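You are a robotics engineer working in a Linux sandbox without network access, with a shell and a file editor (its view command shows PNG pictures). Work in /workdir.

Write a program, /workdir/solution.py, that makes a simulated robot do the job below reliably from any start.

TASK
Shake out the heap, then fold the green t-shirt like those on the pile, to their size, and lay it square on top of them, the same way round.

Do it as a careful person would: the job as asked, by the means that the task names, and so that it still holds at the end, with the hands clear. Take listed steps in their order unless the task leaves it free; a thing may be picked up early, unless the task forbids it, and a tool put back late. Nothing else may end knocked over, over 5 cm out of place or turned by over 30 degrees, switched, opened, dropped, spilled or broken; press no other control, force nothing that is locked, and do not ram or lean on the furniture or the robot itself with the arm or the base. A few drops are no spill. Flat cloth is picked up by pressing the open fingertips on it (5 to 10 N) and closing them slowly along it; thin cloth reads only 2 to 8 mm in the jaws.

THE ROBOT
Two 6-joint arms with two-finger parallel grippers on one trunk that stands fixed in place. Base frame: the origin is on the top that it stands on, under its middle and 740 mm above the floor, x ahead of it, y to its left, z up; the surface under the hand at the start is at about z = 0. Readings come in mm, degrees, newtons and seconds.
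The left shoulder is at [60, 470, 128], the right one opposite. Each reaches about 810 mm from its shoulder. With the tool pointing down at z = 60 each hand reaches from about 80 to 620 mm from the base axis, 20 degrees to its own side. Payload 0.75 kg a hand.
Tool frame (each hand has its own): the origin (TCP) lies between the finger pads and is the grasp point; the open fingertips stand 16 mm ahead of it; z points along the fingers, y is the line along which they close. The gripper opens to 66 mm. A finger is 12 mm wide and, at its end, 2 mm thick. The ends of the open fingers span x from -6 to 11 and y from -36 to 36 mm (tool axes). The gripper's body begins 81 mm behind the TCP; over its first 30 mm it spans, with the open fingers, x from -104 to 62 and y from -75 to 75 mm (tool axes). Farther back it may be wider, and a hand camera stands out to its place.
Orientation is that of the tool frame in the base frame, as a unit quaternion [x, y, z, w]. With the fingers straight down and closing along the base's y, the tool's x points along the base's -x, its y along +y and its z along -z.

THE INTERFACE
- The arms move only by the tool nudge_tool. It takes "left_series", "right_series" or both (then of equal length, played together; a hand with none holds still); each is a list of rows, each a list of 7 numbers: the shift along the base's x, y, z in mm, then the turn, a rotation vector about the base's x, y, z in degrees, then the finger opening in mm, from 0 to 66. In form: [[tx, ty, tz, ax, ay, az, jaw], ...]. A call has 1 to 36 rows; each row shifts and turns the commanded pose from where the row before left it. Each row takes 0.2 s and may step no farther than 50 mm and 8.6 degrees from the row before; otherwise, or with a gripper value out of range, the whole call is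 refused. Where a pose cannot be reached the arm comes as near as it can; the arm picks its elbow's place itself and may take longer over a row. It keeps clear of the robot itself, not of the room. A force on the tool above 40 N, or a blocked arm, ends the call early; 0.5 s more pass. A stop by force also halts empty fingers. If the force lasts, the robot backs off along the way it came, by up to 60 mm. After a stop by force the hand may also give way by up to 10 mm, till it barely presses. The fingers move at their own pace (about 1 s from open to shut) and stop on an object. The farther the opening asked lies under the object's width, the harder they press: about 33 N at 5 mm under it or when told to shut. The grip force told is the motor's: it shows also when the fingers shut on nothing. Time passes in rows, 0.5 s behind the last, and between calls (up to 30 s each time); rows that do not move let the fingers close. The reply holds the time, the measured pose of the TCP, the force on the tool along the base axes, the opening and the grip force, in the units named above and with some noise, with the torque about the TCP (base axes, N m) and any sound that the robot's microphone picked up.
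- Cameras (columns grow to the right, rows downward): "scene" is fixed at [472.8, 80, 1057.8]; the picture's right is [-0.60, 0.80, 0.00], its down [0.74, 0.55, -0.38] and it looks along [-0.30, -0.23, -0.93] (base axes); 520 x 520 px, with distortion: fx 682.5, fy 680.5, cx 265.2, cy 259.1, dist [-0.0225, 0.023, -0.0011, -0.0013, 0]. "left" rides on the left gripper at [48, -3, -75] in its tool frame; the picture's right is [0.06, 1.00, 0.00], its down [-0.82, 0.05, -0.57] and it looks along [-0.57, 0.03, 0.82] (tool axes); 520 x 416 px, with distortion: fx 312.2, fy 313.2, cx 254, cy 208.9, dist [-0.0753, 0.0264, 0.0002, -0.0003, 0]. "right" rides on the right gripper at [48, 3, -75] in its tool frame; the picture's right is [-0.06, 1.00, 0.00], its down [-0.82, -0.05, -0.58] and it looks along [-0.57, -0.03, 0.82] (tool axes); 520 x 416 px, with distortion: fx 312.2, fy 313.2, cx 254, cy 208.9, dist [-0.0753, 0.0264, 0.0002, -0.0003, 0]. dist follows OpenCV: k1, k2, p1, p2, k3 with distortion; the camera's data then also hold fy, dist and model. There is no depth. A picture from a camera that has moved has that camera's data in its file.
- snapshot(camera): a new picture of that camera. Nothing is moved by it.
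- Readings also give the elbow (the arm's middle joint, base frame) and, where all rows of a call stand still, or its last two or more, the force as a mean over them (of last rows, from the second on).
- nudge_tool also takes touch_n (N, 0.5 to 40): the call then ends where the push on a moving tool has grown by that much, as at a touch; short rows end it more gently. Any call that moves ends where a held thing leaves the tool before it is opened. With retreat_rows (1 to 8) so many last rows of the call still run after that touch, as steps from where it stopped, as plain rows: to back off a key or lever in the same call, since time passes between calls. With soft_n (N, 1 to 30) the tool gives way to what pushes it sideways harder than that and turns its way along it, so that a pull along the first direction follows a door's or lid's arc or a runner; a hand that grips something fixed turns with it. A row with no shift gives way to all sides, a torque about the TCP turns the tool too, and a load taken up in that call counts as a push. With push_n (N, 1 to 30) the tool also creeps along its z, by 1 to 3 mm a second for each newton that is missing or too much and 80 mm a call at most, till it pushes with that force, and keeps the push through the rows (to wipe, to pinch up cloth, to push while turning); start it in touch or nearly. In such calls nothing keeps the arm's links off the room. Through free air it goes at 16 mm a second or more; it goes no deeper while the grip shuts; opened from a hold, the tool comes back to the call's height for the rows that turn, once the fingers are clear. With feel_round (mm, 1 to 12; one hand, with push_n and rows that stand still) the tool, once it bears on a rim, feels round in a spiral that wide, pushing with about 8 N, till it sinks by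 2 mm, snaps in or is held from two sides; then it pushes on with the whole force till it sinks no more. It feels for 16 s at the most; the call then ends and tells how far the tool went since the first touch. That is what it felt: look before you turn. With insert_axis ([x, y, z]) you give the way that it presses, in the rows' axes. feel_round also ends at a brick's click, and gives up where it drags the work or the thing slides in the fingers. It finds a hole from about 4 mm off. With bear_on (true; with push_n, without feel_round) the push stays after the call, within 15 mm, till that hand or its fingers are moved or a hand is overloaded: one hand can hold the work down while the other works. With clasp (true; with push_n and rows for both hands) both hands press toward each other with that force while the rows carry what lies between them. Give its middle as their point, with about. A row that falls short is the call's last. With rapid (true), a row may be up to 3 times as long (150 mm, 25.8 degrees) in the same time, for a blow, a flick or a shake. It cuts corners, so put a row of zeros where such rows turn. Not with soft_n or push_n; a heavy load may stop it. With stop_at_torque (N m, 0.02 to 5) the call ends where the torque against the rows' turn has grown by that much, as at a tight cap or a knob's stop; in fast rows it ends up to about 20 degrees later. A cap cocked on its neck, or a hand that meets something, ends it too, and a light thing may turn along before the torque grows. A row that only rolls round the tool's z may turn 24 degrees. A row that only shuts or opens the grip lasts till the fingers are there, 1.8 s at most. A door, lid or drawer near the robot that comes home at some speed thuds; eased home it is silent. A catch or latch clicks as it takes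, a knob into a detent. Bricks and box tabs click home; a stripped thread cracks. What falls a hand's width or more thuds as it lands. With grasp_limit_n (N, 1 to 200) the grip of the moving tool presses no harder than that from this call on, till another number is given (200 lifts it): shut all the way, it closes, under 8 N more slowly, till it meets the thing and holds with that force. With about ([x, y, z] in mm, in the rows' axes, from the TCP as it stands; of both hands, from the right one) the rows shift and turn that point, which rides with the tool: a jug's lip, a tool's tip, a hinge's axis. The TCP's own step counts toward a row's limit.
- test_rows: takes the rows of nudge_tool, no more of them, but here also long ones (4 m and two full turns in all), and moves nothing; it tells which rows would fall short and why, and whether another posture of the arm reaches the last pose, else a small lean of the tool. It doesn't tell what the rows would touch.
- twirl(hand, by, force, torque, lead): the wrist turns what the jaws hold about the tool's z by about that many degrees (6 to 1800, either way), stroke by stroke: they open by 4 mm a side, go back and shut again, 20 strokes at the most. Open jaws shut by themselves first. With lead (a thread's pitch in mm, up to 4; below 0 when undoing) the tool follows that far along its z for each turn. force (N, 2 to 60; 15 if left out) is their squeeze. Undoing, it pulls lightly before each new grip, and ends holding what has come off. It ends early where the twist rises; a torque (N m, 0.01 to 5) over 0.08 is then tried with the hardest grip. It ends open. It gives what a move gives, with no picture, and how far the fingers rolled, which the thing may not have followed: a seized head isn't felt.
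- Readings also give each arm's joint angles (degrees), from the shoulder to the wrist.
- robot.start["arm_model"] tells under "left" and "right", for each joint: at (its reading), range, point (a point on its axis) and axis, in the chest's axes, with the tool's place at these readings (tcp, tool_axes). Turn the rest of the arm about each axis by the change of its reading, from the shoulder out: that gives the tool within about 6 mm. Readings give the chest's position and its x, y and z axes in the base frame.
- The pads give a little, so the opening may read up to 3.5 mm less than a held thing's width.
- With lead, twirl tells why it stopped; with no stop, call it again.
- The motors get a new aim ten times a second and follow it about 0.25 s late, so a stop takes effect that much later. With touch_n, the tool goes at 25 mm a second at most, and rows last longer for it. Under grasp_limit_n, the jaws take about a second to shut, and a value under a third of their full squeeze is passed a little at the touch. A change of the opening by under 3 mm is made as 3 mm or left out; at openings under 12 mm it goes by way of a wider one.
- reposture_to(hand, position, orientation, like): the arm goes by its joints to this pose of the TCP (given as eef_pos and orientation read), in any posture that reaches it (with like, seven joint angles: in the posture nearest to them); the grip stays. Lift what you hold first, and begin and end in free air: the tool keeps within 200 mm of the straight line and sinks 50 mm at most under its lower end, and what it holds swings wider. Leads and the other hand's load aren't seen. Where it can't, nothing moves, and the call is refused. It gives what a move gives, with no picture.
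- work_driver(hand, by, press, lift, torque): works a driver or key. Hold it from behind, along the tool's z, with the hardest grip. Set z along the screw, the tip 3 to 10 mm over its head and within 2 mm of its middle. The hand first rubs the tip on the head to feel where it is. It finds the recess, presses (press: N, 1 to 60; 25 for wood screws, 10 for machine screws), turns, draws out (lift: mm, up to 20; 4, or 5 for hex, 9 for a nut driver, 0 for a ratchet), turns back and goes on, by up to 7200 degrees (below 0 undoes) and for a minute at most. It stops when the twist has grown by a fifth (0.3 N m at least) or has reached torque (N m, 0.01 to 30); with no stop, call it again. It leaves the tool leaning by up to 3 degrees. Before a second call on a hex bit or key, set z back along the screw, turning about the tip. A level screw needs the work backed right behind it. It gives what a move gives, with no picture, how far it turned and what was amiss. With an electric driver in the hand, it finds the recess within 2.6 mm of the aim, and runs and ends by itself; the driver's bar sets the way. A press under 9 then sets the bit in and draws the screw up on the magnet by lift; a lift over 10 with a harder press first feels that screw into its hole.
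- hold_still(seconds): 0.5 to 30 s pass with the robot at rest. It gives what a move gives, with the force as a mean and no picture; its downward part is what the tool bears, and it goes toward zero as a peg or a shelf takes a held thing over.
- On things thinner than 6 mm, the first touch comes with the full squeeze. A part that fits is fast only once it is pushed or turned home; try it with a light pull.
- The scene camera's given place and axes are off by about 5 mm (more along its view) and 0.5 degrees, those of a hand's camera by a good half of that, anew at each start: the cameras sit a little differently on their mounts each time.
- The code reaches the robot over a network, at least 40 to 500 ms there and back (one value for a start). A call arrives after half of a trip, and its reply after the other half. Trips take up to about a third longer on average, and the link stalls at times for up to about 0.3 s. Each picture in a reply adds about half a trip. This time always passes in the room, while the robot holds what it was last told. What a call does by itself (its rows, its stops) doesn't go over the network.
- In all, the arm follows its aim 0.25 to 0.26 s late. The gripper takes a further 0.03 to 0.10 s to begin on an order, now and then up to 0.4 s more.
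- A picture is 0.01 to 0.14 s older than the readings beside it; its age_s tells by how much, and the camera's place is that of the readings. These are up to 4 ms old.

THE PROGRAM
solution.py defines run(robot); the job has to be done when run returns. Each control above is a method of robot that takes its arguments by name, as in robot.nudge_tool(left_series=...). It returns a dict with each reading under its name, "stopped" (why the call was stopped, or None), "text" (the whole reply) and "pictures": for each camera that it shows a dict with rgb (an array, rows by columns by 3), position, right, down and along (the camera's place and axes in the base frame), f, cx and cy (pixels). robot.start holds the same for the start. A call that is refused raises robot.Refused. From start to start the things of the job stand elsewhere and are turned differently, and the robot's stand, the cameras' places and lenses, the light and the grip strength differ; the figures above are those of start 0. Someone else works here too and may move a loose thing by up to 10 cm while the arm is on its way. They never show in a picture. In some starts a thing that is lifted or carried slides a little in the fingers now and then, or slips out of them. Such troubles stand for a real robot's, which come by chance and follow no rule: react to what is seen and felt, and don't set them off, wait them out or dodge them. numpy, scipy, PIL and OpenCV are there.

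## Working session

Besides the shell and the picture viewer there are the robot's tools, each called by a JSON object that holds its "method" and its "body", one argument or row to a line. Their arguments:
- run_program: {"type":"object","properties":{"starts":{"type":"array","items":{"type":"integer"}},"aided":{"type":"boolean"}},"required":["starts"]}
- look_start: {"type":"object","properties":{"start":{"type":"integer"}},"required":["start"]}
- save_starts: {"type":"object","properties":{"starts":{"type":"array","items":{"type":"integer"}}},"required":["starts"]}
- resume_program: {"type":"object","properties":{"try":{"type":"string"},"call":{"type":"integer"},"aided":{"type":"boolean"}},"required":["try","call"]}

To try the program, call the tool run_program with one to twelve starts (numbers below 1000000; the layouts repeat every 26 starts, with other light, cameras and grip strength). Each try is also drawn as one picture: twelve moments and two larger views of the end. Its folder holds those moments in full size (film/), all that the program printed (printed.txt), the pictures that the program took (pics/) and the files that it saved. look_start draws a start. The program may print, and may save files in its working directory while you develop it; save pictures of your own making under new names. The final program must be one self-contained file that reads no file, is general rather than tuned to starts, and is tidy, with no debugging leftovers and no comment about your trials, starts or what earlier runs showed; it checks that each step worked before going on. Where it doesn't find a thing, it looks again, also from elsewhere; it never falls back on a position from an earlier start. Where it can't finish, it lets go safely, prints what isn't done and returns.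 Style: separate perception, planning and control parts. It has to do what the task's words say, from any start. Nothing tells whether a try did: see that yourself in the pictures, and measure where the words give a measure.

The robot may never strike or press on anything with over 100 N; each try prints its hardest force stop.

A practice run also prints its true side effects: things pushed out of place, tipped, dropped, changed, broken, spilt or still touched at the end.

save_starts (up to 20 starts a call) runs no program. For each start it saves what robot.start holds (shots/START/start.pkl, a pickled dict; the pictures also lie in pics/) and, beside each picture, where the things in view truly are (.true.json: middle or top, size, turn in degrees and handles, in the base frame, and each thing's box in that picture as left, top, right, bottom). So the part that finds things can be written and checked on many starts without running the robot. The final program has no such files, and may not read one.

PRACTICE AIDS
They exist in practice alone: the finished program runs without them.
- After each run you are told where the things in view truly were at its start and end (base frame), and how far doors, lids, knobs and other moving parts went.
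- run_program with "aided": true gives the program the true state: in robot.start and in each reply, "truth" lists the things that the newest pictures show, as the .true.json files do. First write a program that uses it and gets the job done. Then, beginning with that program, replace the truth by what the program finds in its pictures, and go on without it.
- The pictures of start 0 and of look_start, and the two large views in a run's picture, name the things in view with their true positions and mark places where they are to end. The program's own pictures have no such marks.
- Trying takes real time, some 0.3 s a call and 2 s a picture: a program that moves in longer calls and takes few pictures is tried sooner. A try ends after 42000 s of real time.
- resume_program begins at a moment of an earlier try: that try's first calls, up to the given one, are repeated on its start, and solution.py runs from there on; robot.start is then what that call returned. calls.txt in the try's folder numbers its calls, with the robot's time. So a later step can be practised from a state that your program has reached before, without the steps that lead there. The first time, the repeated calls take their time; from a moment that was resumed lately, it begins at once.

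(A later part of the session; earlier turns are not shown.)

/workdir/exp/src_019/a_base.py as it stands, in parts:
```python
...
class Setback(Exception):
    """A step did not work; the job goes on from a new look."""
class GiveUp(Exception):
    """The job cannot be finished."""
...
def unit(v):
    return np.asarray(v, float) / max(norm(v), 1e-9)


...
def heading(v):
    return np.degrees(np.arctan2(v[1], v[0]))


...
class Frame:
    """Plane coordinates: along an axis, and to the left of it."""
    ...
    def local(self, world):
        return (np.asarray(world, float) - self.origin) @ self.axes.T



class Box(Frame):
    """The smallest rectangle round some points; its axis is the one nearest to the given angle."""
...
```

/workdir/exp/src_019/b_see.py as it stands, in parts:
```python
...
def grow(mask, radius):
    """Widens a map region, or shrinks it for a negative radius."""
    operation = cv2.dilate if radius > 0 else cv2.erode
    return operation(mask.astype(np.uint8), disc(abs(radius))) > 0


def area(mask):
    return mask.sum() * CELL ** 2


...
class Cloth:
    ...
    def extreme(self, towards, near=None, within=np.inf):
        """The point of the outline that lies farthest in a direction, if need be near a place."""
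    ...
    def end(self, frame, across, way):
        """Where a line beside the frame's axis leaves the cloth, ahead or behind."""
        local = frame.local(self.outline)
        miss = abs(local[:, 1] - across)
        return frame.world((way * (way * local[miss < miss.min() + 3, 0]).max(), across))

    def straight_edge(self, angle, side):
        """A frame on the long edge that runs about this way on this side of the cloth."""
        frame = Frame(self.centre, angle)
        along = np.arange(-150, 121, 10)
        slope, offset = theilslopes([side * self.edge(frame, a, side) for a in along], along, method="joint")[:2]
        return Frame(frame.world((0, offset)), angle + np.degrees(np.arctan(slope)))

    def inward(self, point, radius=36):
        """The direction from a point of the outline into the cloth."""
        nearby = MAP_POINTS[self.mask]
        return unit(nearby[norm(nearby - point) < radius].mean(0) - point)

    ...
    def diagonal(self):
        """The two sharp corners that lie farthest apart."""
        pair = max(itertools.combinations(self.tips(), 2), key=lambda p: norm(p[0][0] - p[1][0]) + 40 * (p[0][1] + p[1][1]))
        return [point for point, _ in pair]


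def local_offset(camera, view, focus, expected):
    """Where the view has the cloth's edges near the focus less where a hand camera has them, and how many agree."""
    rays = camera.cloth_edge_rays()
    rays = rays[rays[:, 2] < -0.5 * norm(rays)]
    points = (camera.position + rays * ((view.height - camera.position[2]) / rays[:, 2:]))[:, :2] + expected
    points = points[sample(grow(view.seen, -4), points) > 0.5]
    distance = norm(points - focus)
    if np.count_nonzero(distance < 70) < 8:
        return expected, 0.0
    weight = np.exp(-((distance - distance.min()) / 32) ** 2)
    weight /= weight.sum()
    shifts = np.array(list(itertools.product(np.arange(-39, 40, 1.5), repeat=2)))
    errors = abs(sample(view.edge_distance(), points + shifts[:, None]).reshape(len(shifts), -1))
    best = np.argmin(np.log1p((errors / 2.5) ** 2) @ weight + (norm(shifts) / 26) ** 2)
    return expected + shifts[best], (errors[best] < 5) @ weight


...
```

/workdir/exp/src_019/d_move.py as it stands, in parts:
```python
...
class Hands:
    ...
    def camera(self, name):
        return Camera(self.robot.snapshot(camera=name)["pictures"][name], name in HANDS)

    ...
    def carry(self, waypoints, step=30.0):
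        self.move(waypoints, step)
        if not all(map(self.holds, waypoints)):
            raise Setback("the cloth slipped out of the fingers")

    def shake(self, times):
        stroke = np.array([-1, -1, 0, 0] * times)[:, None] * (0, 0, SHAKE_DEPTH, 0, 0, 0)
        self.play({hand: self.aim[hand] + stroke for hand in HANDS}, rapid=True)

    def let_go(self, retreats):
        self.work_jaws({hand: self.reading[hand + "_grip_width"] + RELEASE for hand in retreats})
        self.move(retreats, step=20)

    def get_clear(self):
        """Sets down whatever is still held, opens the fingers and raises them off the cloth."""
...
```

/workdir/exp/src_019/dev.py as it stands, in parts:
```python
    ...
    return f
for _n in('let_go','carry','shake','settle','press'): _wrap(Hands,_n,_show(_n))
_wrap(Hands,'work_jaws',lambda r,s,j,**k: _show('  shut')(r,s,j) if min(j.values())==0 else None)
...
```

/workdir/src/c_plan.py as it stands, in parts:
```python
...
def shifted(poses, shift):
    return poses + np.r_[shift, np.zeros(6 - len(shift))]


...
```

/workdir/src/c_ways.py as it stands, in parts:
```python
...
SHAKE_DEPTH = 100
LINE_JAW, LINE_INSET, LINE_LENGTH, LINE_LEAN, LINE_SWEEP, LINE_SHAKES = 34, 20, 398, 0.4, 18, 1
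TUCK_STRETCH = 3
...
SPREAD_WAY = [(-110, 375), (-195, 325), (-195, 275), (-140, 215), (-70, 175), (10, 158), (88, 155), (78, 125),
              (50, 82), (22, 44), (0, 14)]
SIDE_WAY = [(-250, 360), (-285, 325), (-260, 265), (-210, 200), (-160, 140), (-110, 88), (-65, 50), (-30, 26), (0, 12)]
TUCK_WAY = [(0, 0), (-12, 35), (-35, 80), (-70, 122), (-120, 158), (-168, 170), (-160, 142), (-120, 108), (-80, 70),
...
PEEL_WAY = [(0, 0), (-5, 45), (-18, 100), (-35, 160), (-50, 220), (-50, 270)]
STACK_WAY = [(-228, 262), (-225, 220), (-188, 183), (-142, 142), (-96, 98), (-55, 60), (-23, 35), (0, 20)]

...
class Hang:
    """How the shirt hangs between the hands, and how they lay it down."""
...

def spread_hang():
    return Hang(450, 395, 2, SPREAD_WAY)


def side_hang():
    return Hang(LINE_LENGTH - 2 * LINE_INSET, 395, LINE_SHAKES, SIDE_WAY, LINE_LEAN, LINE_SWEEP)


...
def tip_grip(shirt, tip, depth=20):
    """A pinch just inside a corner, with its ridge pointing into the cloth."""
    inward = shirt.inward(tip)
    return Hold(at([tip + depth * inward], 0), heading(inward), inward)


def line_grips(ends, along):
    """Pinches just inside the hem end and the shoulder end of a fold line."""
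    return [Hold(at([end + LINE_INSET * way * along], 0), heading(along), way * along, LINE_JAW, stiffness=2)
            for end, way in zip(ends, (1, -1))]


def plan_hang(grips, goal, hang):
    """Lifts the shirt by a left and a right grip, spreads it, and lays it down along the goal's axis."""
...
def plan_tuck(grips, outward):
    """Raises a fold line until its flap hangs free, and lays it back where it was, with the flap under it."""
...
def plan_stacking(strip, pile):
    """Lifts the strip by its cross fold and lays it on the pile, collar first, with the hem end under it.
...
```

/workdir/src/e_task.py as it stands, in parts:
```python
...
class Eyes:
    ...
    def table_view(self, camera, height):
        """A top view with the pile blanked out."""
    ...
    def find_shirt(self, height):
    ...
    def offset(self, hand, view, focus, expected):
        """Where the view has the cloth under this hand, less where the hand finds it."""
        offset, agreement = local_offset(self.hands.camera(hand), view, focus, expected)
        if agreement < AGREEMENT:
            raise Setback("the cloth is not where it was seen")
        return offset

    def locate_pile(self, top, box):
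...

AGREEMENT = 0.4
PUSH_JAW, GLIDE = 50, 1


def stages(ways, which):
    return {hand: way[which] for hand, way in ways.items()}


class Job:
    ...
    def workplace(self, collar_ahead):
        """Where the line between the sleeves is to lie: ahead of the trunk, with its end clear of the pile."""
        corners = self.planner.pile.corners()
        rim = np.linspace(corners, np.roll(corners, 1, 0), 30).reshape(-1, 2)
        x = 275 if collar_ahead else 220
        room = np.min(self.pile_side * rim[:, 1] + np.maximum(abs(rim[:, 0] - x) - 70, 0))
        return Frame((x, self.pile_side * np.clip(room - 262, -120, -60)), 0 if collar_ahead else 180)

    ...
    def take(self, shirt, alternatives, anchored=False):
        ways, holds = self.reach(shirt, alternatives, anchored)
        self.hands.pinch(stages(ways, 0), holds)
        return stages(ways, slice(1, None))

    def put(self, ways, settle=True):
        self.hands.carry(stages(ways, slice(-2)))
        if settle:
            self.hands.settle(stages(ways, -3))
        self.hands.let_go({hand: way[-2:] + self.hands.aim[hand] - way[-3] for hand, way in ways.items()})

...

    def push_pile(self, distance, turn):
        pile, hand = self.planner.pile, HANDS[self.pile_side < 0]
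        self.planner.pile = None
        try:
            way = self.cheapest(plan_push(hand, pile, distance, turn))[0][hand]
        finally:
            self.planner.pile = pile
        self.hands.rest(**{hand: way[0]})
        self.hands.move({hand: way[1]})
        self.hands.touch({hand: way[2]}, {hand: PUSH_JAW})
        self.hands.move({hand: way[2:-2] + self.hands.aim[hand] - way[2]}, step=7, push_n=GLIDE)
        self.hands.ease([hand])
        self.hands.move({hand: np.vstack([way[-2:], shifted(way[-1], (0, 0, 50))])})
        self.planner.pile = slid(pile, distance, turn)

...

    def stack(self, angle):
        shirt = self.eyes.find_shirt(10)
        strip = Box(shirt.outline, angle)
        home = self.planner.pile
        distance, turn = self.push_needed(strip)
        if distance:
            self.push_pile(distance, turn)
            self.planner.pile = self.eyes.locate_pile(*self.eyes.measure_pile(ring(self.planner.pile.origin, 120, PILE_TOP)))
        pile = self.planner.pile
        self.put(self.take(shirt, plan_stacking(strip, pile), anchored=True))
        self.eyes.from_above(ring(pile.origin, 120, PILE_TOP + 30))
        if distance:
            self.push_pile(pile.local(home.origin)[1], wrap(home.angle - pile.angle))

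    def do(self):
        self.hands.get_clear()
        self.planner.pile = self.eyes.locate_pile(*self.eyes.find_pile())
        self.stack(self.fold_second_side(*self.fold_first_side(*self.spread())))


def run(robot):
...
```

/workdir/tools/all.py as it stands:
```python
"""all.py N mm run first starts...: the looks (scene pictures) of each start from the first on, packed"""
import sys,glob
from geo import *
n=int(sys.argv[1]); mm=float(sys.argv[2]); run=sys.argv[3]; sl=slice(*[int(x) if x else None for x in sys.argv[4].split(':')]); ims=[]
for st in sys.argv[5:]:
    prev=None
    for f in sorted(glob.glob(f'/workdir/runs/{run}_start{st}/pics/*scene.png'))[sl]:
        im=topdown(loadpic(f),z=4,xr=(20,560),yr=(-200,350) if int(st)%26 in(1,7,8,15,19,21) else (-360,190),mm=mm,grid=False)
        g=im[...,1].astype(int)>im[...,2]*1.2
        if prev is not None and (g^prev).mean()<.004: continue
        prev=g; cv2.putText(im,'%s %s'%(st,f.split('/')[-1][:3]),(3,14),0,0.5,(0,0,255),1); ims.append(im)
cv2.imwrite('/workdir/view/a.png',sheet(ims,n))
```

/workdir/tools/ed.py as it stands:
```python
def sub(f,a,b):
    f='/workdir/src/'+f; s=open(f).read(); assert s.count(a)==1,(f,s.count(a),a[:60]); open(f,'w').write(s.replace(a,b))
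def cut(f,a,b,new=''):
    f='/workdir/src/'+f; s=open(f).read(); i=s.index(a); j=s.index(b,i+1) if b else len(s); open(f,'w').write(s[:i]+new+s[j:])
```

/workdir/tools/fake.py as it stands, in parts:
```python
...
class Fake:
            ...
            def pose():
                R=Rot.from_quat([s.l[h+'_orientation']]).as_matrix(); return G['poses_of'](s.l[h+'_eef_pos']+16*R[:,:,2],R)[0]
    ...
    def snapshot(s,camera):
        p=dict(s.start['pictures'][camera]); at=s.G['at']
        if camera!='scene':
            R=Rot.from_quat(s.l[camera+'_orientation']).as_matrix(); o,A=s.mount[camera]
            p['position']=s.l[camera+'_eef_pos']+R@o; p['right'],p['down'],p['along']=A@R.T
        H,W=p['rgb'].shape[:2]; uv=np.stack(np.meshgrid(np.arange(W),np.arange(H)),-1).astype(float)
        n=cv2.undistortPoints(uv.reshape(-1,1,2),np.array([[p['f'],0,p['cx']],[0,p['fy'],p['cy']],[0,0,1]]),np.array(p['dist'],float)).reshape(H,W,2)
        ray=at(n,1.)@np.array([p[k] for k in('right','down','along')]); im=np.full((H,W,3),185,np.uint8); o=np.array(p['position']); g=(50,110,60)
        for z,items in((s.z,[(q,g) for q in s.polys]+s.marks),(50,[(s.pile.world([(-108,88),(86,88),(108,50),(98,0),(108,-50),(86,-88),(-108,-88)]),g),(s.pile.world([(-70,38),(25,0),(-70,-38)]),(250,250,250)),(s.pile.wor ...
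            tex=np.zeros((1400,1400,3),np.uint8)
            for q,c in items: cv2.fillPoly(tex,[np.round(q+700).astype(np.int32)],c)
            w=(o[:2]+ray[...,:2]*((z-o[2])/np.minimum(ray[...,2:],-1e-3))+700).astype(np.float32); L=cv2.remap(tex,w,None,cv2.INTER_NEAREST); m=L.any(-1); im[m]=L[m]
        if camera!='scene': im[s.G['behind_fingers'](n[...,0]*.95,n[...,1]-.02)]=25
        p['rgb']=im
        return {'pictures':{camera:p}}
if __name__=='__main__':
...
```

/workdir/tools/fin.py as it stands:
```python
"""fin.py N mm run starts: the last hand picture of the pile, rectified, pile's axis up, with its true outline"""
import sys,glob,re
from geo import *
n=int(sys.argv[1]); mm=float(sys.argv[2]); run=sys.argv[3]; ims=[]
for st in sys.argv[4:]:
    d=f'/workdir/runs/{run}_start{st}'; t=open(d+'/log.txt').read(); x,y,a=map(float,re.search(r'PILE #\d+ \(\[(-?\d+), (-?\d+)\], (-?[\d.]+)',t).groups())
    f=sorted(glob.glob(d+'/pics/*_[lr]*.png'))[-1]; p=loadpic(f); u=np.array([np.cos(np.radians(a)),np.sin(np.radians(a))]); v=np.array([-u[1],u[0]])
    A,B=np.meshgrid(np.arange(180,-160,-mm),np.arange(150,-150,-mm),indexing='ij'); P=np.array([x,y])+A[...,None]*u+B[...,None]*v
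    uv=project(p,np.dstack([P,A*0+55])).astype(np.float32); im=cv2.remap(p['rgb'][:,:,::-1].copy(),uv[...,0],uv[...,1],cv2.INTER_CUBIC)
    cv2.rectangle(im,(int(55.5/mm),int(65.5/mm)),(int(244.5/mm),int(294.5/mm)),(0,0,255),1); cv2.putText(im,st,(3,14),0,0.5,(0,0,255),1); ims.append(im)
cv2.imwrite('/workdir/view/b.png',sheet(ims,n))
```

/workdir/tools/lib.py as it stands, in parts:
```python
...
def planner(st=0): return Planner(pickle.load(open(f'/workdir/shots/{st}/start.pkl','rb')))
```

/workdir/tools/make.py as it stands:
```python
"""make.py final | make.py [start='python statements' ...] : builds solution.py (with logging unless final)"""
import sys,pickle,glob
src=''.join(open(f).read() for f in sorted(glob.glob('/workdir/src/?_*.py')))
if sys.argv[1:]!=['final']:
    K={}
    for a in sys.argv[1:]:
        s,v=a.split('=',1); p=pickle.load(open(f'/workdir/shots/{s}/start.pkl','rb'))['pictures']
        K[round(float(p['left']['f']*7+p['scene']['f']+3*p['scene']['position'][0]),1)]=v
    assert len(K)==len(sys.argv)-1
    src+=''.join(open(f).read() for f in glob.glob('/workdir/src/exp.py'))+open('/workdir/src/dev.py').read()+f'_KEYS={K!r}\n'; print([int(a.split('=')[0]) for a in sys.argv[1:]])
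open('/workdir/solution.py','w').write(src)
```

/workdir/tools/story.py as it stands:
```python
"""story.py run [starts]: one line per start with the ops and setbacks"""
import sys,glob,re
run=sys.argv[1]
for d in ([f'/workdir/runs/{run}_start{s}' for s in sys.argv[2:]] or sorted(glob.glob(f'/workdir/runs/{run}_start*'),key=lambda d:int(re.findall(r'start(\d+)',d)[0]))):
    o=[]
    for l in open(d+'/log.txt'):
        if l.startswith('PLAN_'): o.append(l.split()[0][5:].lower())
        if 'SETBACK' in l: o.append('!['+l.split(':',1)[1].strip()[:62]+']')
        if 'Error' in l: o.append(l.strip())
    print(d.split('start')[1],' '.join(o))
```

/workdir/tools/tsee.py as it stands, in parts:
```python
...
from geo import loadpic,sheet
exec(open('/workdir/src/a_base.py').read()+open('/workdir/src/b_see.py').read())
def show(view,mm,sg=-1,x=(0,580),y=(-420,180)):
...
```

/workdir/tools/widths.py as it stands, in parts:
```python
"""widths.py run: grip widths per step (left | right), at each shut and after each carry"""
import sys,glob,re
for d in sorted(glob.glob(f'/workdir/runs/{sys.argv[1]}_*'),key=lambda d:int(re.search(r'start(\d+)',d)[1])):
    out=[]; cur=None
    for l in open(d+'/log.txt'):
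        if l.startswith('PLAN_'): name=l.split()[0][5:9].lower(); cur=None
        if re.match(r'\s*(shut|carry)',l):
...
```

```bash
cd /workdir/tools; export OMP_NUM_THREADS=1
python - <<'E'
from ed import *
sub('c_ways.py','LINE_SHAKES = 34, 20, 398,','LINE_SHAKES = 40, 20, 405,')
sub('c_ways.py','SIDE_WAY = [(-250, 360), (-285, 325), (-260, 265), (-210, 200), (-160, 140), (-110, 88),','SIDE_WAY = [(-260, 360), (-305, 325), (-280, 262), (-225, 200), (-168, 140), (-113, 88),')
sub('c_ways.py','''def spread_hang():
    return Hang(450, 395, 2, SPREAD_WAY)''','''def spread_hang(higher):
    return Hang(450, 395, 2, [(x, z + higher * (120 < z < 200)) for x, z in SPREAD_WAY])''')
cut('b_see.py','    def straight_edge','    def inward','''    def long_edge(self, angle, side):
        """A frame on the line that touches this side of the cloth near both of its ends."""
        for _ in range(2):
            frame = Frame(self.centre, angle)
            along, across = frame.local(self.outline).T
            ends = [self.outline[np.argmax(np.where(zone, side * across, -np.inf))]
                    for zone in (along < along.min() + 110, along > along.max() - 130)]
            angle = heading(ends[1] - ends[0])
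        return Frame(np.mean(ends, 0), angle)

''')
sub('d_move.py','''    def shake(self''','''    def steer(self, waypoints, parts):
        """Carries the cloth in parts, making up in each for what the soft joints left the hands short before."""
        for part in parts:
            lags = {hand: np.clip(self.aim[hand][:3] - self.pose(hand)[:3], -15, 15) for hand in waypoints}
            self.carry({hand: shifted(way[part], lags[hand]) for hand, way in waypoints.items()})

    def shake(self''')
cut('e_task.py','    def put(self','    def push_pile','''    def put(self, ways, steered=()):
        """Carries the cloth to the end of the ways and lets go; the last poses may be steered in parts of given lengths."""
        marks = -2 - sum(steered) + np.cumsum([0, *steered])
        self.hands.carry(stages(ways, slice(marks[0])))
        self.hands.steer(ways, map(slice, marks, marks[1:]))
        self.hands.let_go({hand: way[-2:] + self.hands.aim[hand] - way[-3] for hand, way in ways.items()})

    def hang(self, shirt, grips, goal, hang):
        ways = self.take(shirt, plan_hang(grips, goal, hang), anchored=True)
        top = -len(hang.way) - 2
        self.hands.carry(stages(ways, slice(top)), step=44)
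        if hang.shakes:
            self.hands.shake(hang.shakes)
        self.put(stages(ways, slice(top, None)))

    def spread(self):
        """Shakes the shirt out and lays it face up, with its collar and its hem free."""
        goal = self.workplace(self.planner.pile.along[0] > 0)
        shirt = self.eyes.find_shirt(4)
        for attempt in range(4):
            try:
                tips = sorted(shirt.diagonal(), key=lambda tip: -tip[1])
                self.hang(shirt, [tip_grip(shirt, tip) for tip in tips], goal, spread_hang(12 * attempt))
            except Setback:
                self.hands.get_clear()
            shirt = self.eyes.find_shirt(4)
            if shirt.star is not None:
                frame = Frame(shirt.star, goal.angle)
                if min(frame.local(shirt.end(frame, across, 1))[0] for across in (95, -95)) > 26:
                    return shirt, frame
        raise GiveUp("the shirt could not be spread")

    def fold_first_side(self, shirt, frame):
        """Folds the side toward the pile under, and lays the shirt across the table with its collar to the right."""
        pile, half = self.planner.pile, self.planner.pile.size[1] / 2 + FOLD_SPARE
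        corners = [shirt.extreme(unit(side * frame.across - 1.3 * frame.along)) for side in (-1, 1)]
        hem = np.mean(corners, 0) + half * unit(corners[0] - corners[1])
        ends = [shirt.end(frame, frame.local(hem)[1], -1), shirt.end(frame, -half, 1)]
        room = np.clip((self.pile_side * pile.corners()[:, 1]).min() - 50, 90, 115)
        goal = Frame((255 - 20 * self.pile_side - half, self.pile_side * (room - 215) + 12), 180)
        self.hang(shirt, line_grips(ends, frame.along), goal, side_hang())

    def fold_second_side(self):
        shirt = self.eyes.find_shirt(6)
        edge = shirt.long_edge(-90, -1)
        width = self.planner.pile.size[1] + 2 * FOLD_SPARE + TUCK_SPARE
        ends = [shirt.end(edge, width, way) for way in (-1, 1)]
        self.put(self.take(shirt, plan_tuck(line_grips(ends, edge.along), edge.across)), steered=(2,))

''')
sub('e_task.py','PUSH_JAW, GLIDE = 50, 1','PUSH_JAW, GLIDE = 50, 1\nFOLD_SPARE, TUCK_SPARE = 0, 4')
sub('e_task.py','def stack(self, angle):','def stack(self):')
sub('e_task.py','Box(shirt.outline, angle)','Box(shirt.outline, -90)')
sub('e_task.py','plan_stacking(strip, pile), anchored=True))','plan_stacking(strip, pile), anchored=True), steered=(1, 3, 3, 1))')
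sub('c_ways.py','STACK_WAY = [(-228, 262), (-225, 220)','STACK_WAY = [(-232, 275), (-228, 245), (-225, 220)')
sub('e_task.py','''        self.stack(self.fold_second_side(*self.fold_first_side(*self.spread())))''','''        self.fold_first_side(*self.spread())
        self.fold_second_side()
        self.stack()''')
sub('dev.py','''for _n in('let_go',''','''for _n in('let_go',''')
E
python make.py; (python fake.py 0 2 7 21 > /tmp/p1 & python fake.py 1 11 15 4 > /tmp/p2; wait); cat /tmp/p1 /tmp/p2; grep "plan cost\|PLAN_" /tmp/fk/2/log.txt /tmp/fk/21/log.txt -h | grep -v inf | sed 's/, /,/g'
```

```text
[]
Not done: the cloth is not where it was seen
0 t 117 cpu 23 slack -12 gap 16 plan_stacking ['FAKE slack left -12.0 [409. 397.  10. -84.  -0.  11.]', 'FAKE slack left -12.0 [439. 362.  27. -98.  -0.  11.]', 'SETBACK in offset : the cloth is not where it was seen']
Not done: the cloth is not where it was seen
2 t 88 cpu 24 slack 7 gap 31 plan_stacking ['SETBACK in offset : the cloth is not where it was seen']
7 t 106 cpu 21 slack 6 gap 30 plan_stacking []
Not done: the cloth is not where it was seen
21 t 91 cpu 22 slack 6 gap 18 plan_stacking ['SETBACK in offset : the cloth is not where it was seen']
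Not done: the cloth is not where it was seen
1 t 85 cpu 22 slack 3 gap 29 plan_stacking ['SETBACK in offset : the cloth is not where it was seen']
Not done: the cloth is not where it was seen
11 t 110 cpu 22 slack -12 gap 36 plan_stacking ['FAKE slack left -12.0 [ 359.  472.    9. -105.    0.  -22.]', 'FAKE slack left -12.0 [ 338.  401.   24. -105.    0.  -22.]', 'SETBACK in offset : the cloth is not where it was seen']
Not done: the cloth is not where it was seen
15 t 90 cpu 20 slack 7 gap 12 plan_stacking ['SETBACK in offset : the cloth is not where it was seen']
Not done: the cloth is not where it was seen
4 t 109 cpu 21 slack -12 gap 16 plan_stacking ['FAKE slack left -12.0 [328. 389.  10. -74.  -0.  11.]', 'FAKE slack left -12.0 [351. 376.  27. -84.  -0.  11.]', 'SETBACK in offset : the cloth is not where it was seen']
PLAN_HANG ([220,-89],180.0,0)
  plan cost 22.4 cpu 2.1 ('l',[79,-67,-56,0,-11],[220,136,-90,0,11]) ('r',[198,-229,-60,0,-22],[220,-314,-90,-24,-22])
  plan cost 39.1 cpu 2.1 ('l',[79,-67,-56,0,-11],[245,136,-90,0,0]) ('r',[198,-229,-60,0,-22],[245,-314,-90,-12,-22])
  plan cost 39.9 cpu 2.1 ('l',[79,-67,-56,0,-11],[195,136,-90,0,11]) ('r',[198,-229,-60,0,-22],[195,-314,-90,-24,-22])
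PLAN_HANG ([143,-91],180.0,0)
  plan cost 28.3 cpu 2.4 ('r',[174,4,0,0,11],[125,-274,90,24,22]) ('l',[368,1,0,0,0],[125,91,75,0,-22])
  plan cost 38.1 cpu 2.3 ('r',[174,4,0,0,11],[150,-274,90,24,22]) ('l',[368,1,0,0,0],[150,91,60,-12,-11])
  plan cost 46.1 cpu 3.0 ('r',[174,4,0,0,11],[100,-274,75,-24,0]) ('l',[368,1,0,0,0],[100,91,75,0,-22])
PLAN_TUCK [1,0]
  plan cost 5.2 cpu 1.0 ('l',[344,78,-95,0,0],[362,79,-95,-12,0]) ('r',[313,-286,85,0,-11],[331,-291,85,24,-11])
PLAN_STACKING ([235,-107],-95.0,[428,192]) ([295,270],173.9,[223,184])
  plan cost 73.0 cpu 2.5 ('l',[187,-88,-5,0,22],[421,309,-96,-12,22]) ('r',[286,-96,-5,0,-33],[410,205,-81,24,-66])
PLAN_STACKING ([235,-107],-95.0,[428,192]) ([295,265],173.9,[223,184])
  plan cost 71.9 cpu 2.3 ('l',[187,-88,-5,0,22],[420,304,-96,-12,22]) ('r',[286,-96,-5,0,-33],[409,200,-81,24,-66])
PLAN_HANG ([275,76],0.0,0)
  plan cost 25.5 cpu 2.0 ('l',[110,262,-39,0,-11],[275,301,-30,-24,0]) ('r',[230,96,-54,0,-22],[275,-149,-60,12,-22])
  plan cost 39.8 cpu 1.9 ('l',[110,262,-39,0,-11],[300,301,-75,-12,33]) ('r',[230,96,-54,0,-22],[300,-149,-75,0,-22])
  plan cost 46.9 cpu 2.0 ('l',[110,262,-69,0,-11],[250,301,-120,0,33]) ('r',[230,96,-54,0,-22],[250,-149,-60,12,-22])
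PLAN_HANG ([184,137],180.0,0)
  plan cost 26.4 cpu 1.8 ('l',[126,-14,0,0,0],[166,320,-90,-24,22]) ('r',[322,-24,0,0,-11],[166,-46,-60,12,-11])
  plan cost 43.1 cpu 1.6 ('l',[126,-14,0,0,0],[191,320,-90,-12,22]) ('r',[322,-24,0,0,-11],[191,-46,-75,12,-22])
  plan cost 42.5 cpu 1.6 ('l',[126,-14,0,0,0],[141,320,-90,-24,22]) ('r',[322,-24,0,0,-11],[141,-46,-75,0,-22])
PLAN_TUCK [1,0]
  plan cost 5.9 cpu 0.9 ('l',[351,324,-87,0,0],[369,328,-87,-24,0]) ('r',[371,-40,93,0,0],[389,-42,93,0,0])
PLAN_STACKING ([271,124],-86.7,[428,192]) ([53,-241],8.8,[223,183])
  plan cost 37565.4 cpu 1.7 ('l',[220,136,-177,0,22],[-59,-311,-66,-48,66]) ('r',[320,142,18,0,44],[-74,-208,114,-12,0])
  plan cost 106.2 cpu 2.3 ('r',[220,136,18,0,33],[-59,-311,114,-12,-22]) ('l',[320,142,3,0,-11],[-74,-208,39,24,-66])
PLAN_STACKING ([271,124],-86.7,[428,192]) ([52,-236],8.8,[223,183])
  plan cost 37093.9 cpu 1.7 ('l',[220,136,-177,0,22],[-59,-306,-66,-48,66]) ('r',[320,142,18,0,44],[-75,-203,114,-12,0])
  plan cost 105.1 cpu 1.5 ('r',[220,136,18,0,33],[-59,-306,114,-12,-22]) ('l',[320,142,-177,0,33],[-75,-203,-141,-12,66])
```

```bash
cd /workdir/tools; for s in 0 2 7 21 1; do grep "offset #" /tmp/fk/$s/log.txt | tail -2; done; python - <<'E'
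from ed import *
sub('b_see.py','''    if np.count_nonzero(distance < 70) < 8:''','''    if np.count_nonzero(distance < 90) < 8:''')
E
python - <<'E'
import re
s=open('/workdir/tools/fake.py').read()
s=s.replace("        p['rgb']=im\n","        p['rgb']=im; cv2.imwrite(camera+'.png',im[...,::-1])\n"); open('/workdir/tools/fake.py','w').write(s)
E
python make.py; OMP_NUM_THREADS=1 python fake.py 2; python -c "
import cv2,numpy as np
cv2.imwrite('/workdir/view/a.png',np.hstack([cv2.resize(cv2.imread('/tmp/fk/2/%s.png'%c),(390,312)) for c in('left','right','scene')]))"
```

```text
  offset #46 [323, -270] [0, 1] exp [0, -1] agree 1.00 [167, -183, 5]
  offset #71 [181, -83] [0, 0] exp [0, 0] agree 0.00 [167, -183, 5]
  offset #42 [313, -286] [-3, 0] exp [0, 0] agree 1.00 [52, -146, 5]
  offset #54 [187, -88] [0, 0] exp [0, 0] agree 0.00 [52, -146, 5]
  offset #54 [218, 114] [3, -4] exp [0, 1] agree 1.00 [278, 213, 5]
  offset #55 [317, 111] [0, -4] exp [0, -2] agree 0.99 [278, 213, 5]
  offset #42 [371, -40] [-3, 0] exp [0, 0] agree 1.00 [257, 176, 5]
  offset #54 [220, 136] [0, 0] exp [0, 0] agree 0.00 [257, 176, 5]
  offset #54 [323, 134] [0, -4] exp [0, -1] agree 1.00 [239, 61, 5]
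  offset #55 [223, 138] [0, 0] exp [0, 0] agree 0.00 [239, 61, 5]
[]
2 t 107 cpu 23 slack -1 gap 31 plan_stacking []
```

View /workdir/view/a.png

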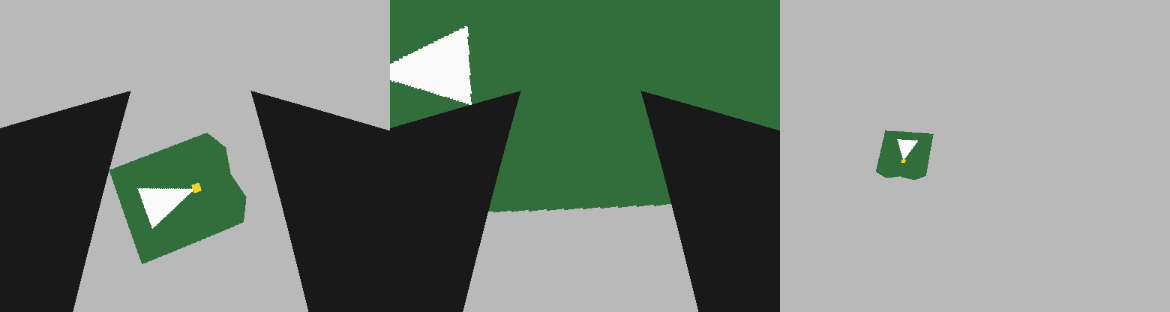

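```bash
cd /workdir/tools; export OMP_NUM_THREADS=1; python - <<'E'
from ed import *
sub('b_see.py','''    weight = np.exp(-((distance - distance.min()) / 32) ** 2)''','''    weight = np.exp(-((distance - distance.min()) / max(32, 1.2 * distance.min())) ** 2)''')
sub('e_task.py','''        if agreement < AGREEMENT:
            raise Setback("the cloth is not where it was seen")
        return offset
''','''        if agreement > AGREEMENT:
            return offset
        now = self.table_view(self.hands.camera("scene"), view.height)
        if area(now.green & view.seen & ~grow(view.green, 8)) > 600:
            raise Setback("the cloth is not where it was seen")
        return expected
''')
sub('e_task.py','AGREEMENT = 0.4','AGREEMENT = 0.55')
E
python make.py 2='pass' 5='STACK_HALF=42' 23='STACK_HALF=60' 17='STACK_JAW=66' 12='STACK_JAW=44' 24='FOLD_SPARE=-5;LINE_LENGTH=410' 9='STACK_JAW=66;PRESS=10' 15='pass' 7='STACK_HALF=60;STACK_JAW=66;FOLD_SPARE=-5' 1='LINE_JAW=46;LINE_LENGTH=410' 20='STACK_JAW=62;LINE_JAW=46' 22='STACK_JAW=62;LINE_LENGTH=412;STACK_STRETCH=5'; (python fake.py 5 1 20 > /tmp/p1 & python fake.py 15 22 24 > /tmp/p2; wait); cat /tmp/p1 /tmp/p2 | cut -c1-150
```

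```text
[2, 5, 23, 17, 12, 24, 9, 15, 7, 1, 20, 22]
5 t 102 cpu 18 slack 2 gap 24 plan_stacking []
1 t 107 cpu 23 slack 3 gap 25 plan_stacking []
20 t 132 cpu 22 slack -12 gap 42 pushed ['FAKE slack left -12.0 [351. 468.  10. -73.   0. -11.]', 'FAKE slack left -12.0 [413. 391.  25. -99.   0. -11
15 t 110 cpu 20 slack 7 gap 25 plan_stacking []
22 t 153 cpu 21 slack -12 gap 46 pushed ['FAKE slack left -12.0 [446. 407.  10. -95.   0.  11.]', 'FAKE slack left -12.0 [ 458.  379.   27. -104.    0
24 t 105 cpu 25 slack 0 gap 24 plan_stacking []
```

{"method": "run_program", "body": {
  "starts": [2,5,23,17,12,24,9,15,7,1,20,22],
  "aided": true
}}

```text
start 2: the program ran to its end; ended at 136 s after 60 calls; force stops 0; side effects: none; picture: runs/020_start2/film.png
truly, at the start (base frame, mm): green t-shirt middle [137.0, -160.0, 32.0], its own corners (two of the hem, then the upper outer ends) [[216.0, -147.0, 1.0], [145.0, -163.0, 1.0], [79.0, -67.0, 1.0], [200.0, -231.0, 1.0]], the middle of its top edge [52.0, -146.0, 5.0], 21% lying open; folded green t-shirt middle [293.0, 265.0, 39.0], turned 84.0 degrees; folded green t-shirt middle [283.0, 266.0, 18.0], turned 82.0 degrees; pile board middle [287.0, 261.0, 4.0], turned 83.0 degrees
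truly, at the end (base frame, mm): green t-shirt middle [190.0, -142.0, 14.0], its own corners (two of the hem, then the upper outer ends) [[381.0, -48.0, 6.0], [176.0, 105.0, 2.0], [225.0, -188.0, 9.0], [180.0, -291.0, 6.0]], the middle of its top edge [150.0, -309.0, 6.0], 49% lying open; folded green t-shirt middle [293.0, 265.0, 39.0], turned 84.0 degrees; folded green t-shirt middle [283.0, 266.0, 18.0], turned 82.0 degrees; pile board middle [287.0, 261.0, 4.0], turned 83.0 degrees
Not done: the cloth slipped out of the fingers

start 5: the program ran to its end; ended at 165 s after 79 calls; force stops 0; side effects: none; picture: runs/020_start5/film.png
truly, at the start (base frame, mm): green t-shirt middle [268.0, -141.0, 32.0], its own corners (two of the hem, then the upper outer ends) [[340.0, -175.0, 1.0], [272.0, -148.0, 1.0], [271.0, -31.0, 1.0], [279.0, -235.0, 1.0]], the middle of its top edge [205.0, -82.0, 5.0], 20% lying open; folded green t-shirt middle [319.0, 275.0, 39.0], turned 80.0 degrees; folded green t-shirt middle [309.0, 278.0, 18.0], turned 77.0 degrees; pile board middle [313.0, 271.0, 4.0], turned 78.0 degrees
truly, at the end (base frame, mm): green t-shirt middle [345.0, 250.0, 58.0], its own corners (two of the hem, then the upper outer ends) [[257.0, 239.0, 51.0], [254.0, 308.0, 59.0], [321.0, 247.0, 70.0], [270.0, 167.0, 13.0]], the middle of its top edge [242.0, 258.0, 87.0], 30% lying open; folded green t-shirt middle [319.0, 275.0, 39.0], turned 80.0 degrees; folded green t-shirt middle [309.0, 278.0, 18.0], turned 77.0 degrees; pile board middle [313.0, 271.0, 4.0], turned 78.0 degrees

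start 23: the program ran to its end; ended at 232 s after 101 calls; force stops 0; side effects: none; picture: runs/020_start23/film.png
truly, at the start (base frame, mm): green t-shirt middle [210.0, -136.0, 32.0], its own corners (two of the hem, then the upper outer ends) [[289.0, -142.0, 1.0], [216.0, -141.0, 1.0], [174.0, -32.0, 1.0], [254.0, -220.0, 1.0]], the middle of its top edge [129.0, -103.0, 5.0], 21% lying open; folded green t-shirt middle [278.0, 294.0, 39.0], turned 81.0 degrees; folded green t-shirt middle [268.0, 296.0, 18.0], turned 78.0 degrees; pile board middle [272.0, 291.0, 4.0], turned 80.0 degrees
truly, at the end (base frame, mm): green t-shirt middle [301.0, 271.0, 58.0], its own corners (two of the hem, then the upper outer ends) [[188.0, 213.0, 50.0], [221.0, 400.0, 53.0], [239.0, 272.0, 62.0], [215.0, 202.0, 59.0]], the middle of its top edge [203.0, 290.0, 53.0], 32% lying open; folded green t-shirt middle [278.0, 291.0, 39.0], turned 80.0 degrees; folded green t-shirt middle [268.0, 292.0, 18.0], turned 78.0 degrees; pile board middle [272.0, 287.0, 4.0], turned 79.0 degrees

start 17: the program ran to its end; ended at 162 s after 75 calls; force stops 0; side effects: none; picture: runs/020_start17/film.png
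truly, at the start (base frame, mm): green t-shirt middle [220.0, -133.0, 32.0], its own corners (two of the hem, then the upper outer ends) [[295.0, -107.0, 1.0], [228.0, -134.0, 1.0], [146.0, -51.0, 1.0], [294.0, -192.0, 1.0]], the middle of its top edge [134.0, -134.0, 5.0], 20% lying open; folded green t-shirt middle [302.0, 280.0, 39.0], turned 87.0 degrees; folded green t-shirt middle [292.0, 281.0, 18.0], turned 85.0 degrees; pile board middle [296.0, 275.0, 4.0], turned 86.0 degrees
truly, at the end (base frame, mm): green t-shirt middle [333.0, 277.0, 63.0], its own corners (two of the hem, then the upper outer ends) [[243.0, 232.0, 63.0], [225.0, 359.0, 66.0], [280.0, 268.0, 58.0], [280.0, 292.0, 72.0]], the middle of its top edge [232.0, 269.0, 51.0], 28% lying open; folded green t-shirt middle [302.0, 280.0, 39.0], turned 87.0 degrees; folded green t-shirt middle [292.0, 281.0, 18.0], turned 85.0 degrees; pile board middle [296.0, 275.0, 4.0], turned 86.0 degrees

start 12: the program ran to its end; ended at 173 s after 75 calls; force stops 0; side effects: none; picture: runs/020_start12/film.png
truly, at the start (base frame, mm): green t-shirt middle [187.0, -74.0, 32.0], its own corners (two of the hem, then the upper outer ends) [[266.0, -73.0, 1.0], [193.0, -78.0, 1.0], [142.0, 27.0, 1.0], [238.0, -153.0, 1.0]], the middle of its top edge [104.0, -48.0, 5.0], 21% lying open; folded green t-shirt middle [347.0, 259.0, 39.0], turned 83.0 degrees; folded green t-shirt middle [337.0, 263.0, 18.0], turned 80.0 degrees; pile board middle [341.0, 255.0, 4.0], turned 82.0 degrees
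truly, at the end (base frame, mm): green t-shirt middle [362.0, 259.0, 62.0], its own corners (two of the hem, then the upper outer ends) [[275.0, 210.0, 62.0], [281.0, 359.0, 55.0], [300.0, 289.0, 66.0], [290.0, 237.0, 66.0]], the middle of its top edge [257.0, 273.0, 51.0], 32% lying open; folded green t-shirt middle [347.0, 259.0, 39.0], turned 83.0 degrees; folded green t-shirt middle [337.0, 263.0, 18.0], turned 80.0 degrees; pile board middle [341.0, 255.0, 4.0], turned 82.0 degrees

start 24: the program ran to its end; ended at 157 s after 76 calls; force stops 0; side effects: none; picture: runs/020_start24/film.png
truly, at the start (base frame, mm): green t-shirt middle [128.0, -160.0, 32.0], its own corners (two of the hem, then the upper outer ends) [[206.0, -174.0, 1.0], [133.0, -165.0, 1.0], [102.0, -53.0, 1.0], [164.0, -247.0, 1.0]], the middle of its top edge [51.0, -119.0, 5.0], 21% lying open; folded green t-shirt middle [363.0, 242.0, 39.0], turned 82.0 degrees; folded green t-shirt middle [353.0, 241.0, 18.0], turned 80.0 degrees; pile board middle [357.0, 238.0, 4.0], turned 81.0 degrees
truly, at the end (base frame, mm): green t-shirt middle [383.0, 244.0, 62.0], its own corners (two of the hem, then the upper outer ends) [[314.0, 164.0, 59.0], [346.0, 348.0, 25.0], [332.0, 239.0, 55.0], [304.0, 250.0, 65.0]], the middle of its top edge [268.0, 269.0, 51.0], 31% lying open; folded green t-shirt middle [363.0, 241.0, 39.0], turned 82.0 degrees; folded green t-shirt middle [353.0, 241.0, 18.0], turned 80.0 degrees; pile board middle [357.0, 238.0, 4.0], turned 81.0 degrees

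start 9: the program ran to its end; ended at 213 s after 97 calls; force stops 0; side effects: none; picture: runs/020_start9/film.png
truly, at the start (base frame, mm): green t-shirt middle [86.0, -184.0, 32.0], its own corners (two of the hem, then the upper outer ends) [[165.0, -178.0, 1.0], [92.0, -187.0, 1.0], [34.0, -86.0, 1.0], [142.0, -260.0, 1.0]], the middle of its top edge [1.0, -163.0, 5.0], 20% lying open; folded green t-shirt middle [329.0, 292.0, 39.0], turned 85.0 degrees; folded green t-shirt middle [318.0, 290.0, 18.0], turned 82.0 degrees; pile board middle [323.0, 288.0, 4.0], turned 83.0 degrees
truly, at the end (base frame, mm): green t-shirt middle [354.0, 285.0, 63.0], its own corners (two of the hem, then the upper outer ends) [[269.0, 249.0, 61.0], [277.0, 362.0, 69.0], [276.0, 288.0, 58.0], [297.0, 312.0, 61.0]], the middle of its top edge [244.0, 308.0, 51.0], 29% lying open; folded green t-shirt middle [329.0, 288.0, 39.0], turned 83.0 degrees; folded green t-shirt middle [318.0, 286.0, 18.0], turned 81.0 degrees; pile board middle [323.0, 284.0, 4.0], turned 82.0 degrees

start 15: the program ran to its end; ended at 192 s after 93 calls; force stops 0; side effects: tee is still touched; picture: runs/020_start15/film.png
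truly, at the start (base frame, mm): green t-shirt middle [270.0, 158.0, 32.0], its own corners (two of the hem, then the upper outer ends) [[203.0, 116.0, 1.0], [263.0, 158.0, 1.0], [362.0, 96.0, 1.0], [185.0, 198.0, 1.0]], the middle of its top edge [354.0, 180.0, 5.0], 21% lying open; folded green t-shirt middle [167.0, -267.0, 39.0], turned -94.0 degrees; folded green t-shirt middle [177.0, -269.0, 18.0], turned -97.0 degrees; pile board middle [173.0, -263.0, 4.0], turned -95.0 degrees; advent wreath leaflet middle [448.0, -786.0, 93.0], turned -84.0 degrees
truly, at the end (base frame, mm): green t-shirt middle [138.0, -285.0, 61.0], its own corners (two of the hem, then the upper outer ends) [[253.0, -235.0, 60.0], [215.0, -402.0, 13.0], [184.0, -292.0, 57.0], [191.0, -276.0, 68.0]], the middle of its top edge [232.0, -313.0, 56.0], 28% lying open; folded green t-shirt middle [167.0, -267.0, 39.0], turned -94.0 degrees; folded green t-shirt middle [177.0, -269.0, 18.0], turned -97.0 degrees; pile board middle [173.0, -263.0, 4.0], turned -95.0 degrees; advent wreath leaflet middle [448.0, -786.0, 93.0], turned -84.0 degrees

start 7: the program ran to its end; ended at 177 s after 82 calls; force stops 0; side effects: none; picture: runs/020_start7/film.png
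truly, at the start (base frame, mm): green t-shirt middle [193.0, 193.0, 32.0], its own corners (two of the hem, then the upper outer ends) [[126.0, 152.0, 1.0], [186.0, 193.0, 1.0], [284.0, 130.0, 1.0], [109.0, 235.0, 1.0]], the middle of its top edge [278.0, 213.0, 5.0], 20% lying open; folded green t-shirt middle [202.0, -261.0, 39.0], turned -96.0 degrees; folded green t-shirt middle [212.0, -261.0, 18.0], turned -98.0 degrees; pile board middle [208.0, -257.0, 4.0], turned -97.0 degrees; advent wreath leaflet middle [470.0, -788.0, 93.0], turned -83.0 degrees
truly, at the end (base frame, mm): green t-shirt middle [296.0, -110.0, 34.0], its own corners (two of the hem, then the upper outer ends) [[331.0, -33.0, 7.0], [286.0, -146.0, 1.0], [278.0, -140.0, 25.0], [272.0, -112.0, 12.0]], the middle of its top edge [276.0, -159.0, 49.0], 15% lying open; folded green t-shirt middle [203.0, -262.0, 39.0], turned -97.0 degrees; folded green t-shirt middle [212.0, -261.0, 18.0], turned -98.0 degrees; pile board middle [208.0, -257.0, 4.0], turned -97.0 degrees; advent wreath leaflet middle [470.0, -788.0, 93.0], turned -83.0 degrees
Not done: the shirt could not be spread

start 1: the program ran to its end; ended at 70 s after 40 calls; force stops 0; side effects: none; picture: runs/020_start1/film.png
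truly, at the start (base frame, mm): green t-shirt middle [160.0, 97.0, 32.0], its own corners (two of the hem, then the upper outer ends) [[81.0, 105.0, 1.0], [154.0, 101.0, 1.0], [193.0, -8.0, 1.0], [118.0, 181.0, 1.0]], the middle of its top edge [239.0, 61.0, 5.0], 21% lying open; advent wreath leaflet middle [307.0, -836.0, 93.0], turned -88.0 degrees; folded green t-shirt middle [80.0, -240.0, 39.0], turned -100.0 degrees; folded green t-shirt middle [90.0, -241.0, 18.0], turned -103.0 degrees; pile board middle [86.0, -236.0, 4.0], turned -101.0 degrees
truly, at the end (base frame, mm): green t-shirt middle [160.0, 97.0, 32.0], its own corners (two of the hem, then the upper outer ends) [[81.0, 105.0, 1.0], [154.0, 101.0, 1.0], [193.0, -8.0, 1.0], [118.0, 181.0, 1.0]], the middle of its top edge [239.0, 61.0, 5.0], 21% lying open; folded green t-shirt middle [80.0, -240.0, 39.0], turned -100.0 degrees; folded green t-shirt middle [90.0, -241.0, 18.0], turned -103.0 degrees; pile board middle [86.0, -236.0, 4.0], turned -101.0 degrees; advent wreath leaflet middle [307.0, -836.0, 93.0], turned -88.0 degrees
Not done: the pile was not found

start 20: the program ran to its end; ended at 198 s after 101 calls; force stops 0; side effects: none; picture: runs/020_start20/film.png
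truly, at the start (base frame, mm): green t-shirt middle [199.0, -159.0, 32.0], its own corners (two of the hem, then the upper outer ends) [[278.0, -156.0, 1.0], [206.0, -163.0, 1.0], [152.0, -60.0, 1.0], [252.0, -237.0, 1.0]], the middle of its top edge [116.0, -135.0, 5.0], 21% lying open; folded green t-shirt middle [341.0, 348.0, 39.0], turned 108.0 degrees; folded green t-shirt middle [332.0, 335.0, 18.0], turned 105.0 degrees; pile board middle [337.0, 342.0, 4.0], turned 107.0 degrees
truly, at the end (base frame, mm): green t-shirt middle [366.0, 353.0, 62.0], its own corners (two of the hem, then the upper outer ends) [[358.0, 295.0, 60.0], [298.0, 418.0, 60.0], [311.0, 351.0, 60.0], [286.0, 339.0, 60.0]], the middle of its top edge [229.0, 309.0, 51.0], 35% lying open; folded green t-shirt middle [339.0, 339.0, 39.0], turned 104.0 degrees; folded green t-shirt middle [327.0, 341.0, 18.0], turned 104.0 degrees; pile board middle [332.0, 350.0, 4.0], turned 106.0 degrees

start 22: the program ran to its end; ended at 193 s after 79 calls; force stops 0; side effects: pile board was pushed out of place; picture: runs/020_start22/film.png
truly, at the start (base frame, mm): green t-shirt middle [232.0, -160.0, 32.0], its own corners (two of the hem, then the upper outer ends) [[311.0, -158.0, 1.0], [238.0, -164.0, 1.0], [185.0, -60.0, 1.0], [284.0, -239.0, 1.0]], the middle of its top edge [148.0, -135.0, 5.0], 20% lying open; folded green t-shirt middle [408.0, 308.0, 39.0], turned 87.0 degrees; folded green t-shirt middle [398.0, 305.0, 18.0], turned 84.0 degrees; pile board middle [402.0, 304.0, 4.0], turned 85.0 degrees
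truly, at the end (base frame, mm): green t-shirt middle [240.0, -116.0, 7.0], its own corners (two of the hem, then the upper outer ends) [[271.0, 106.0, 2.0], [180.0, 114.0, 2.0], [291.0, -223.0, 2.0], [209.0, -239.0, 12.0]], the middle of its top edge [236.0, -311.0, 2.0], 54% lying open; folded green t-shirt middle [399.0, 258.0, 39.0], turned 75.0 degrees; folded green t-shirt middle [389.0, 261.0, 18.0], turned 73.0 degrees; pile board middle [393.0, 254.0, 4.0], turned 74.0 degrees
Not done: the shirt lies out of reach
```

```bash
cd /workdir/tools; export OMP_NUM_THREADS=1; python story.py 020; python widths.py 020; python all.py 6 2.2 020 3: 2 5 23 17 12 24 9 15 7 20 22;  python fin.py 4 0.9 020 5 23 17 12 24 9 15 20
```

```text
1 
2 hang hang tuck ![the cloth slipped out of the fingers]
5 hang hang tuck stacking stacking
7 hang ![the cloth slipped out of the fingers] ![stopped in row 9 (left hand): the held thing left the tool; th] hang ![stopped in row 13 (left hand): the held thing left the tool; t] hang ![stopped in row 14 (left hand): the held thing left the tool; t] hang ![stopped in row 3 (left hand): the held thing left the tool; th]
9 hang hang tuck stacking stacking push stacking push
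12 hang hang tuck stacking stacking
15 hang hang hang tuck stacking stacking
17 hang hang tuck stacking stacking
20 hang hang tuck stacking stacking stacking stacking stacking stacking stacking stacking push stacking push
22 hang hang tuck stacking stacking stacking stacking stacking stacking push stacking ![the shirt lies out of reach]
23 hang hang tuck stacking stacking push stacking push
24 hang hang tuck stacking stacking
1 
2 hang 3.8|3.0  hang 3.8|3.8  tuck 1.5|3.8
5 hang 3.8|3.6  hang 3.8|4.1  tuck 3.2|3.8  stac 5.8>5.2|5.6>2.7
7 hang 2.5|2.8  hang 3.5|4.1  hang 4.4|4.3  hang 3.7|4.0>3.5
9 hang 3.6|2.8  hang 3.8|4.0  tuck 3.6|3.4  stac 7.0>6.0|6.2>5.4
12 hang 3.4|3.1  hang 3.6|3.6  tuck 3.6|4.2  stac 6.2>5.3|5.9>5.3
15 hang 3.2|1.8  hang 3.6|4.0  hang 3.6|3.6  tuck 4.7|4.7>4.0  stac 5.0>4.3|6.1
17 hang 3.6|3.2  hang 3.2|2.9  tuck 4.3|3.6  stac 6.5|6.8
20 hang 3.1|3.1  hang 6.0>2.9|6.6>3.6  tuck 4.3|5.5  stac 6.6|7.0>6.4
22 hang 2.5|4.2>3.4  hang 4.5|3.9  tuck 3.9|4.5
23 hang 4.1|2.7  hang 4.1|3.7  tuck 3.1|4.1  stac 6.0>4.9|6.6>2.7
24 hang 2.8|3.0  hang 4.2|3.9  tuck 3.2|2.9  stac 5.5>4.7|5.0>4.5
```

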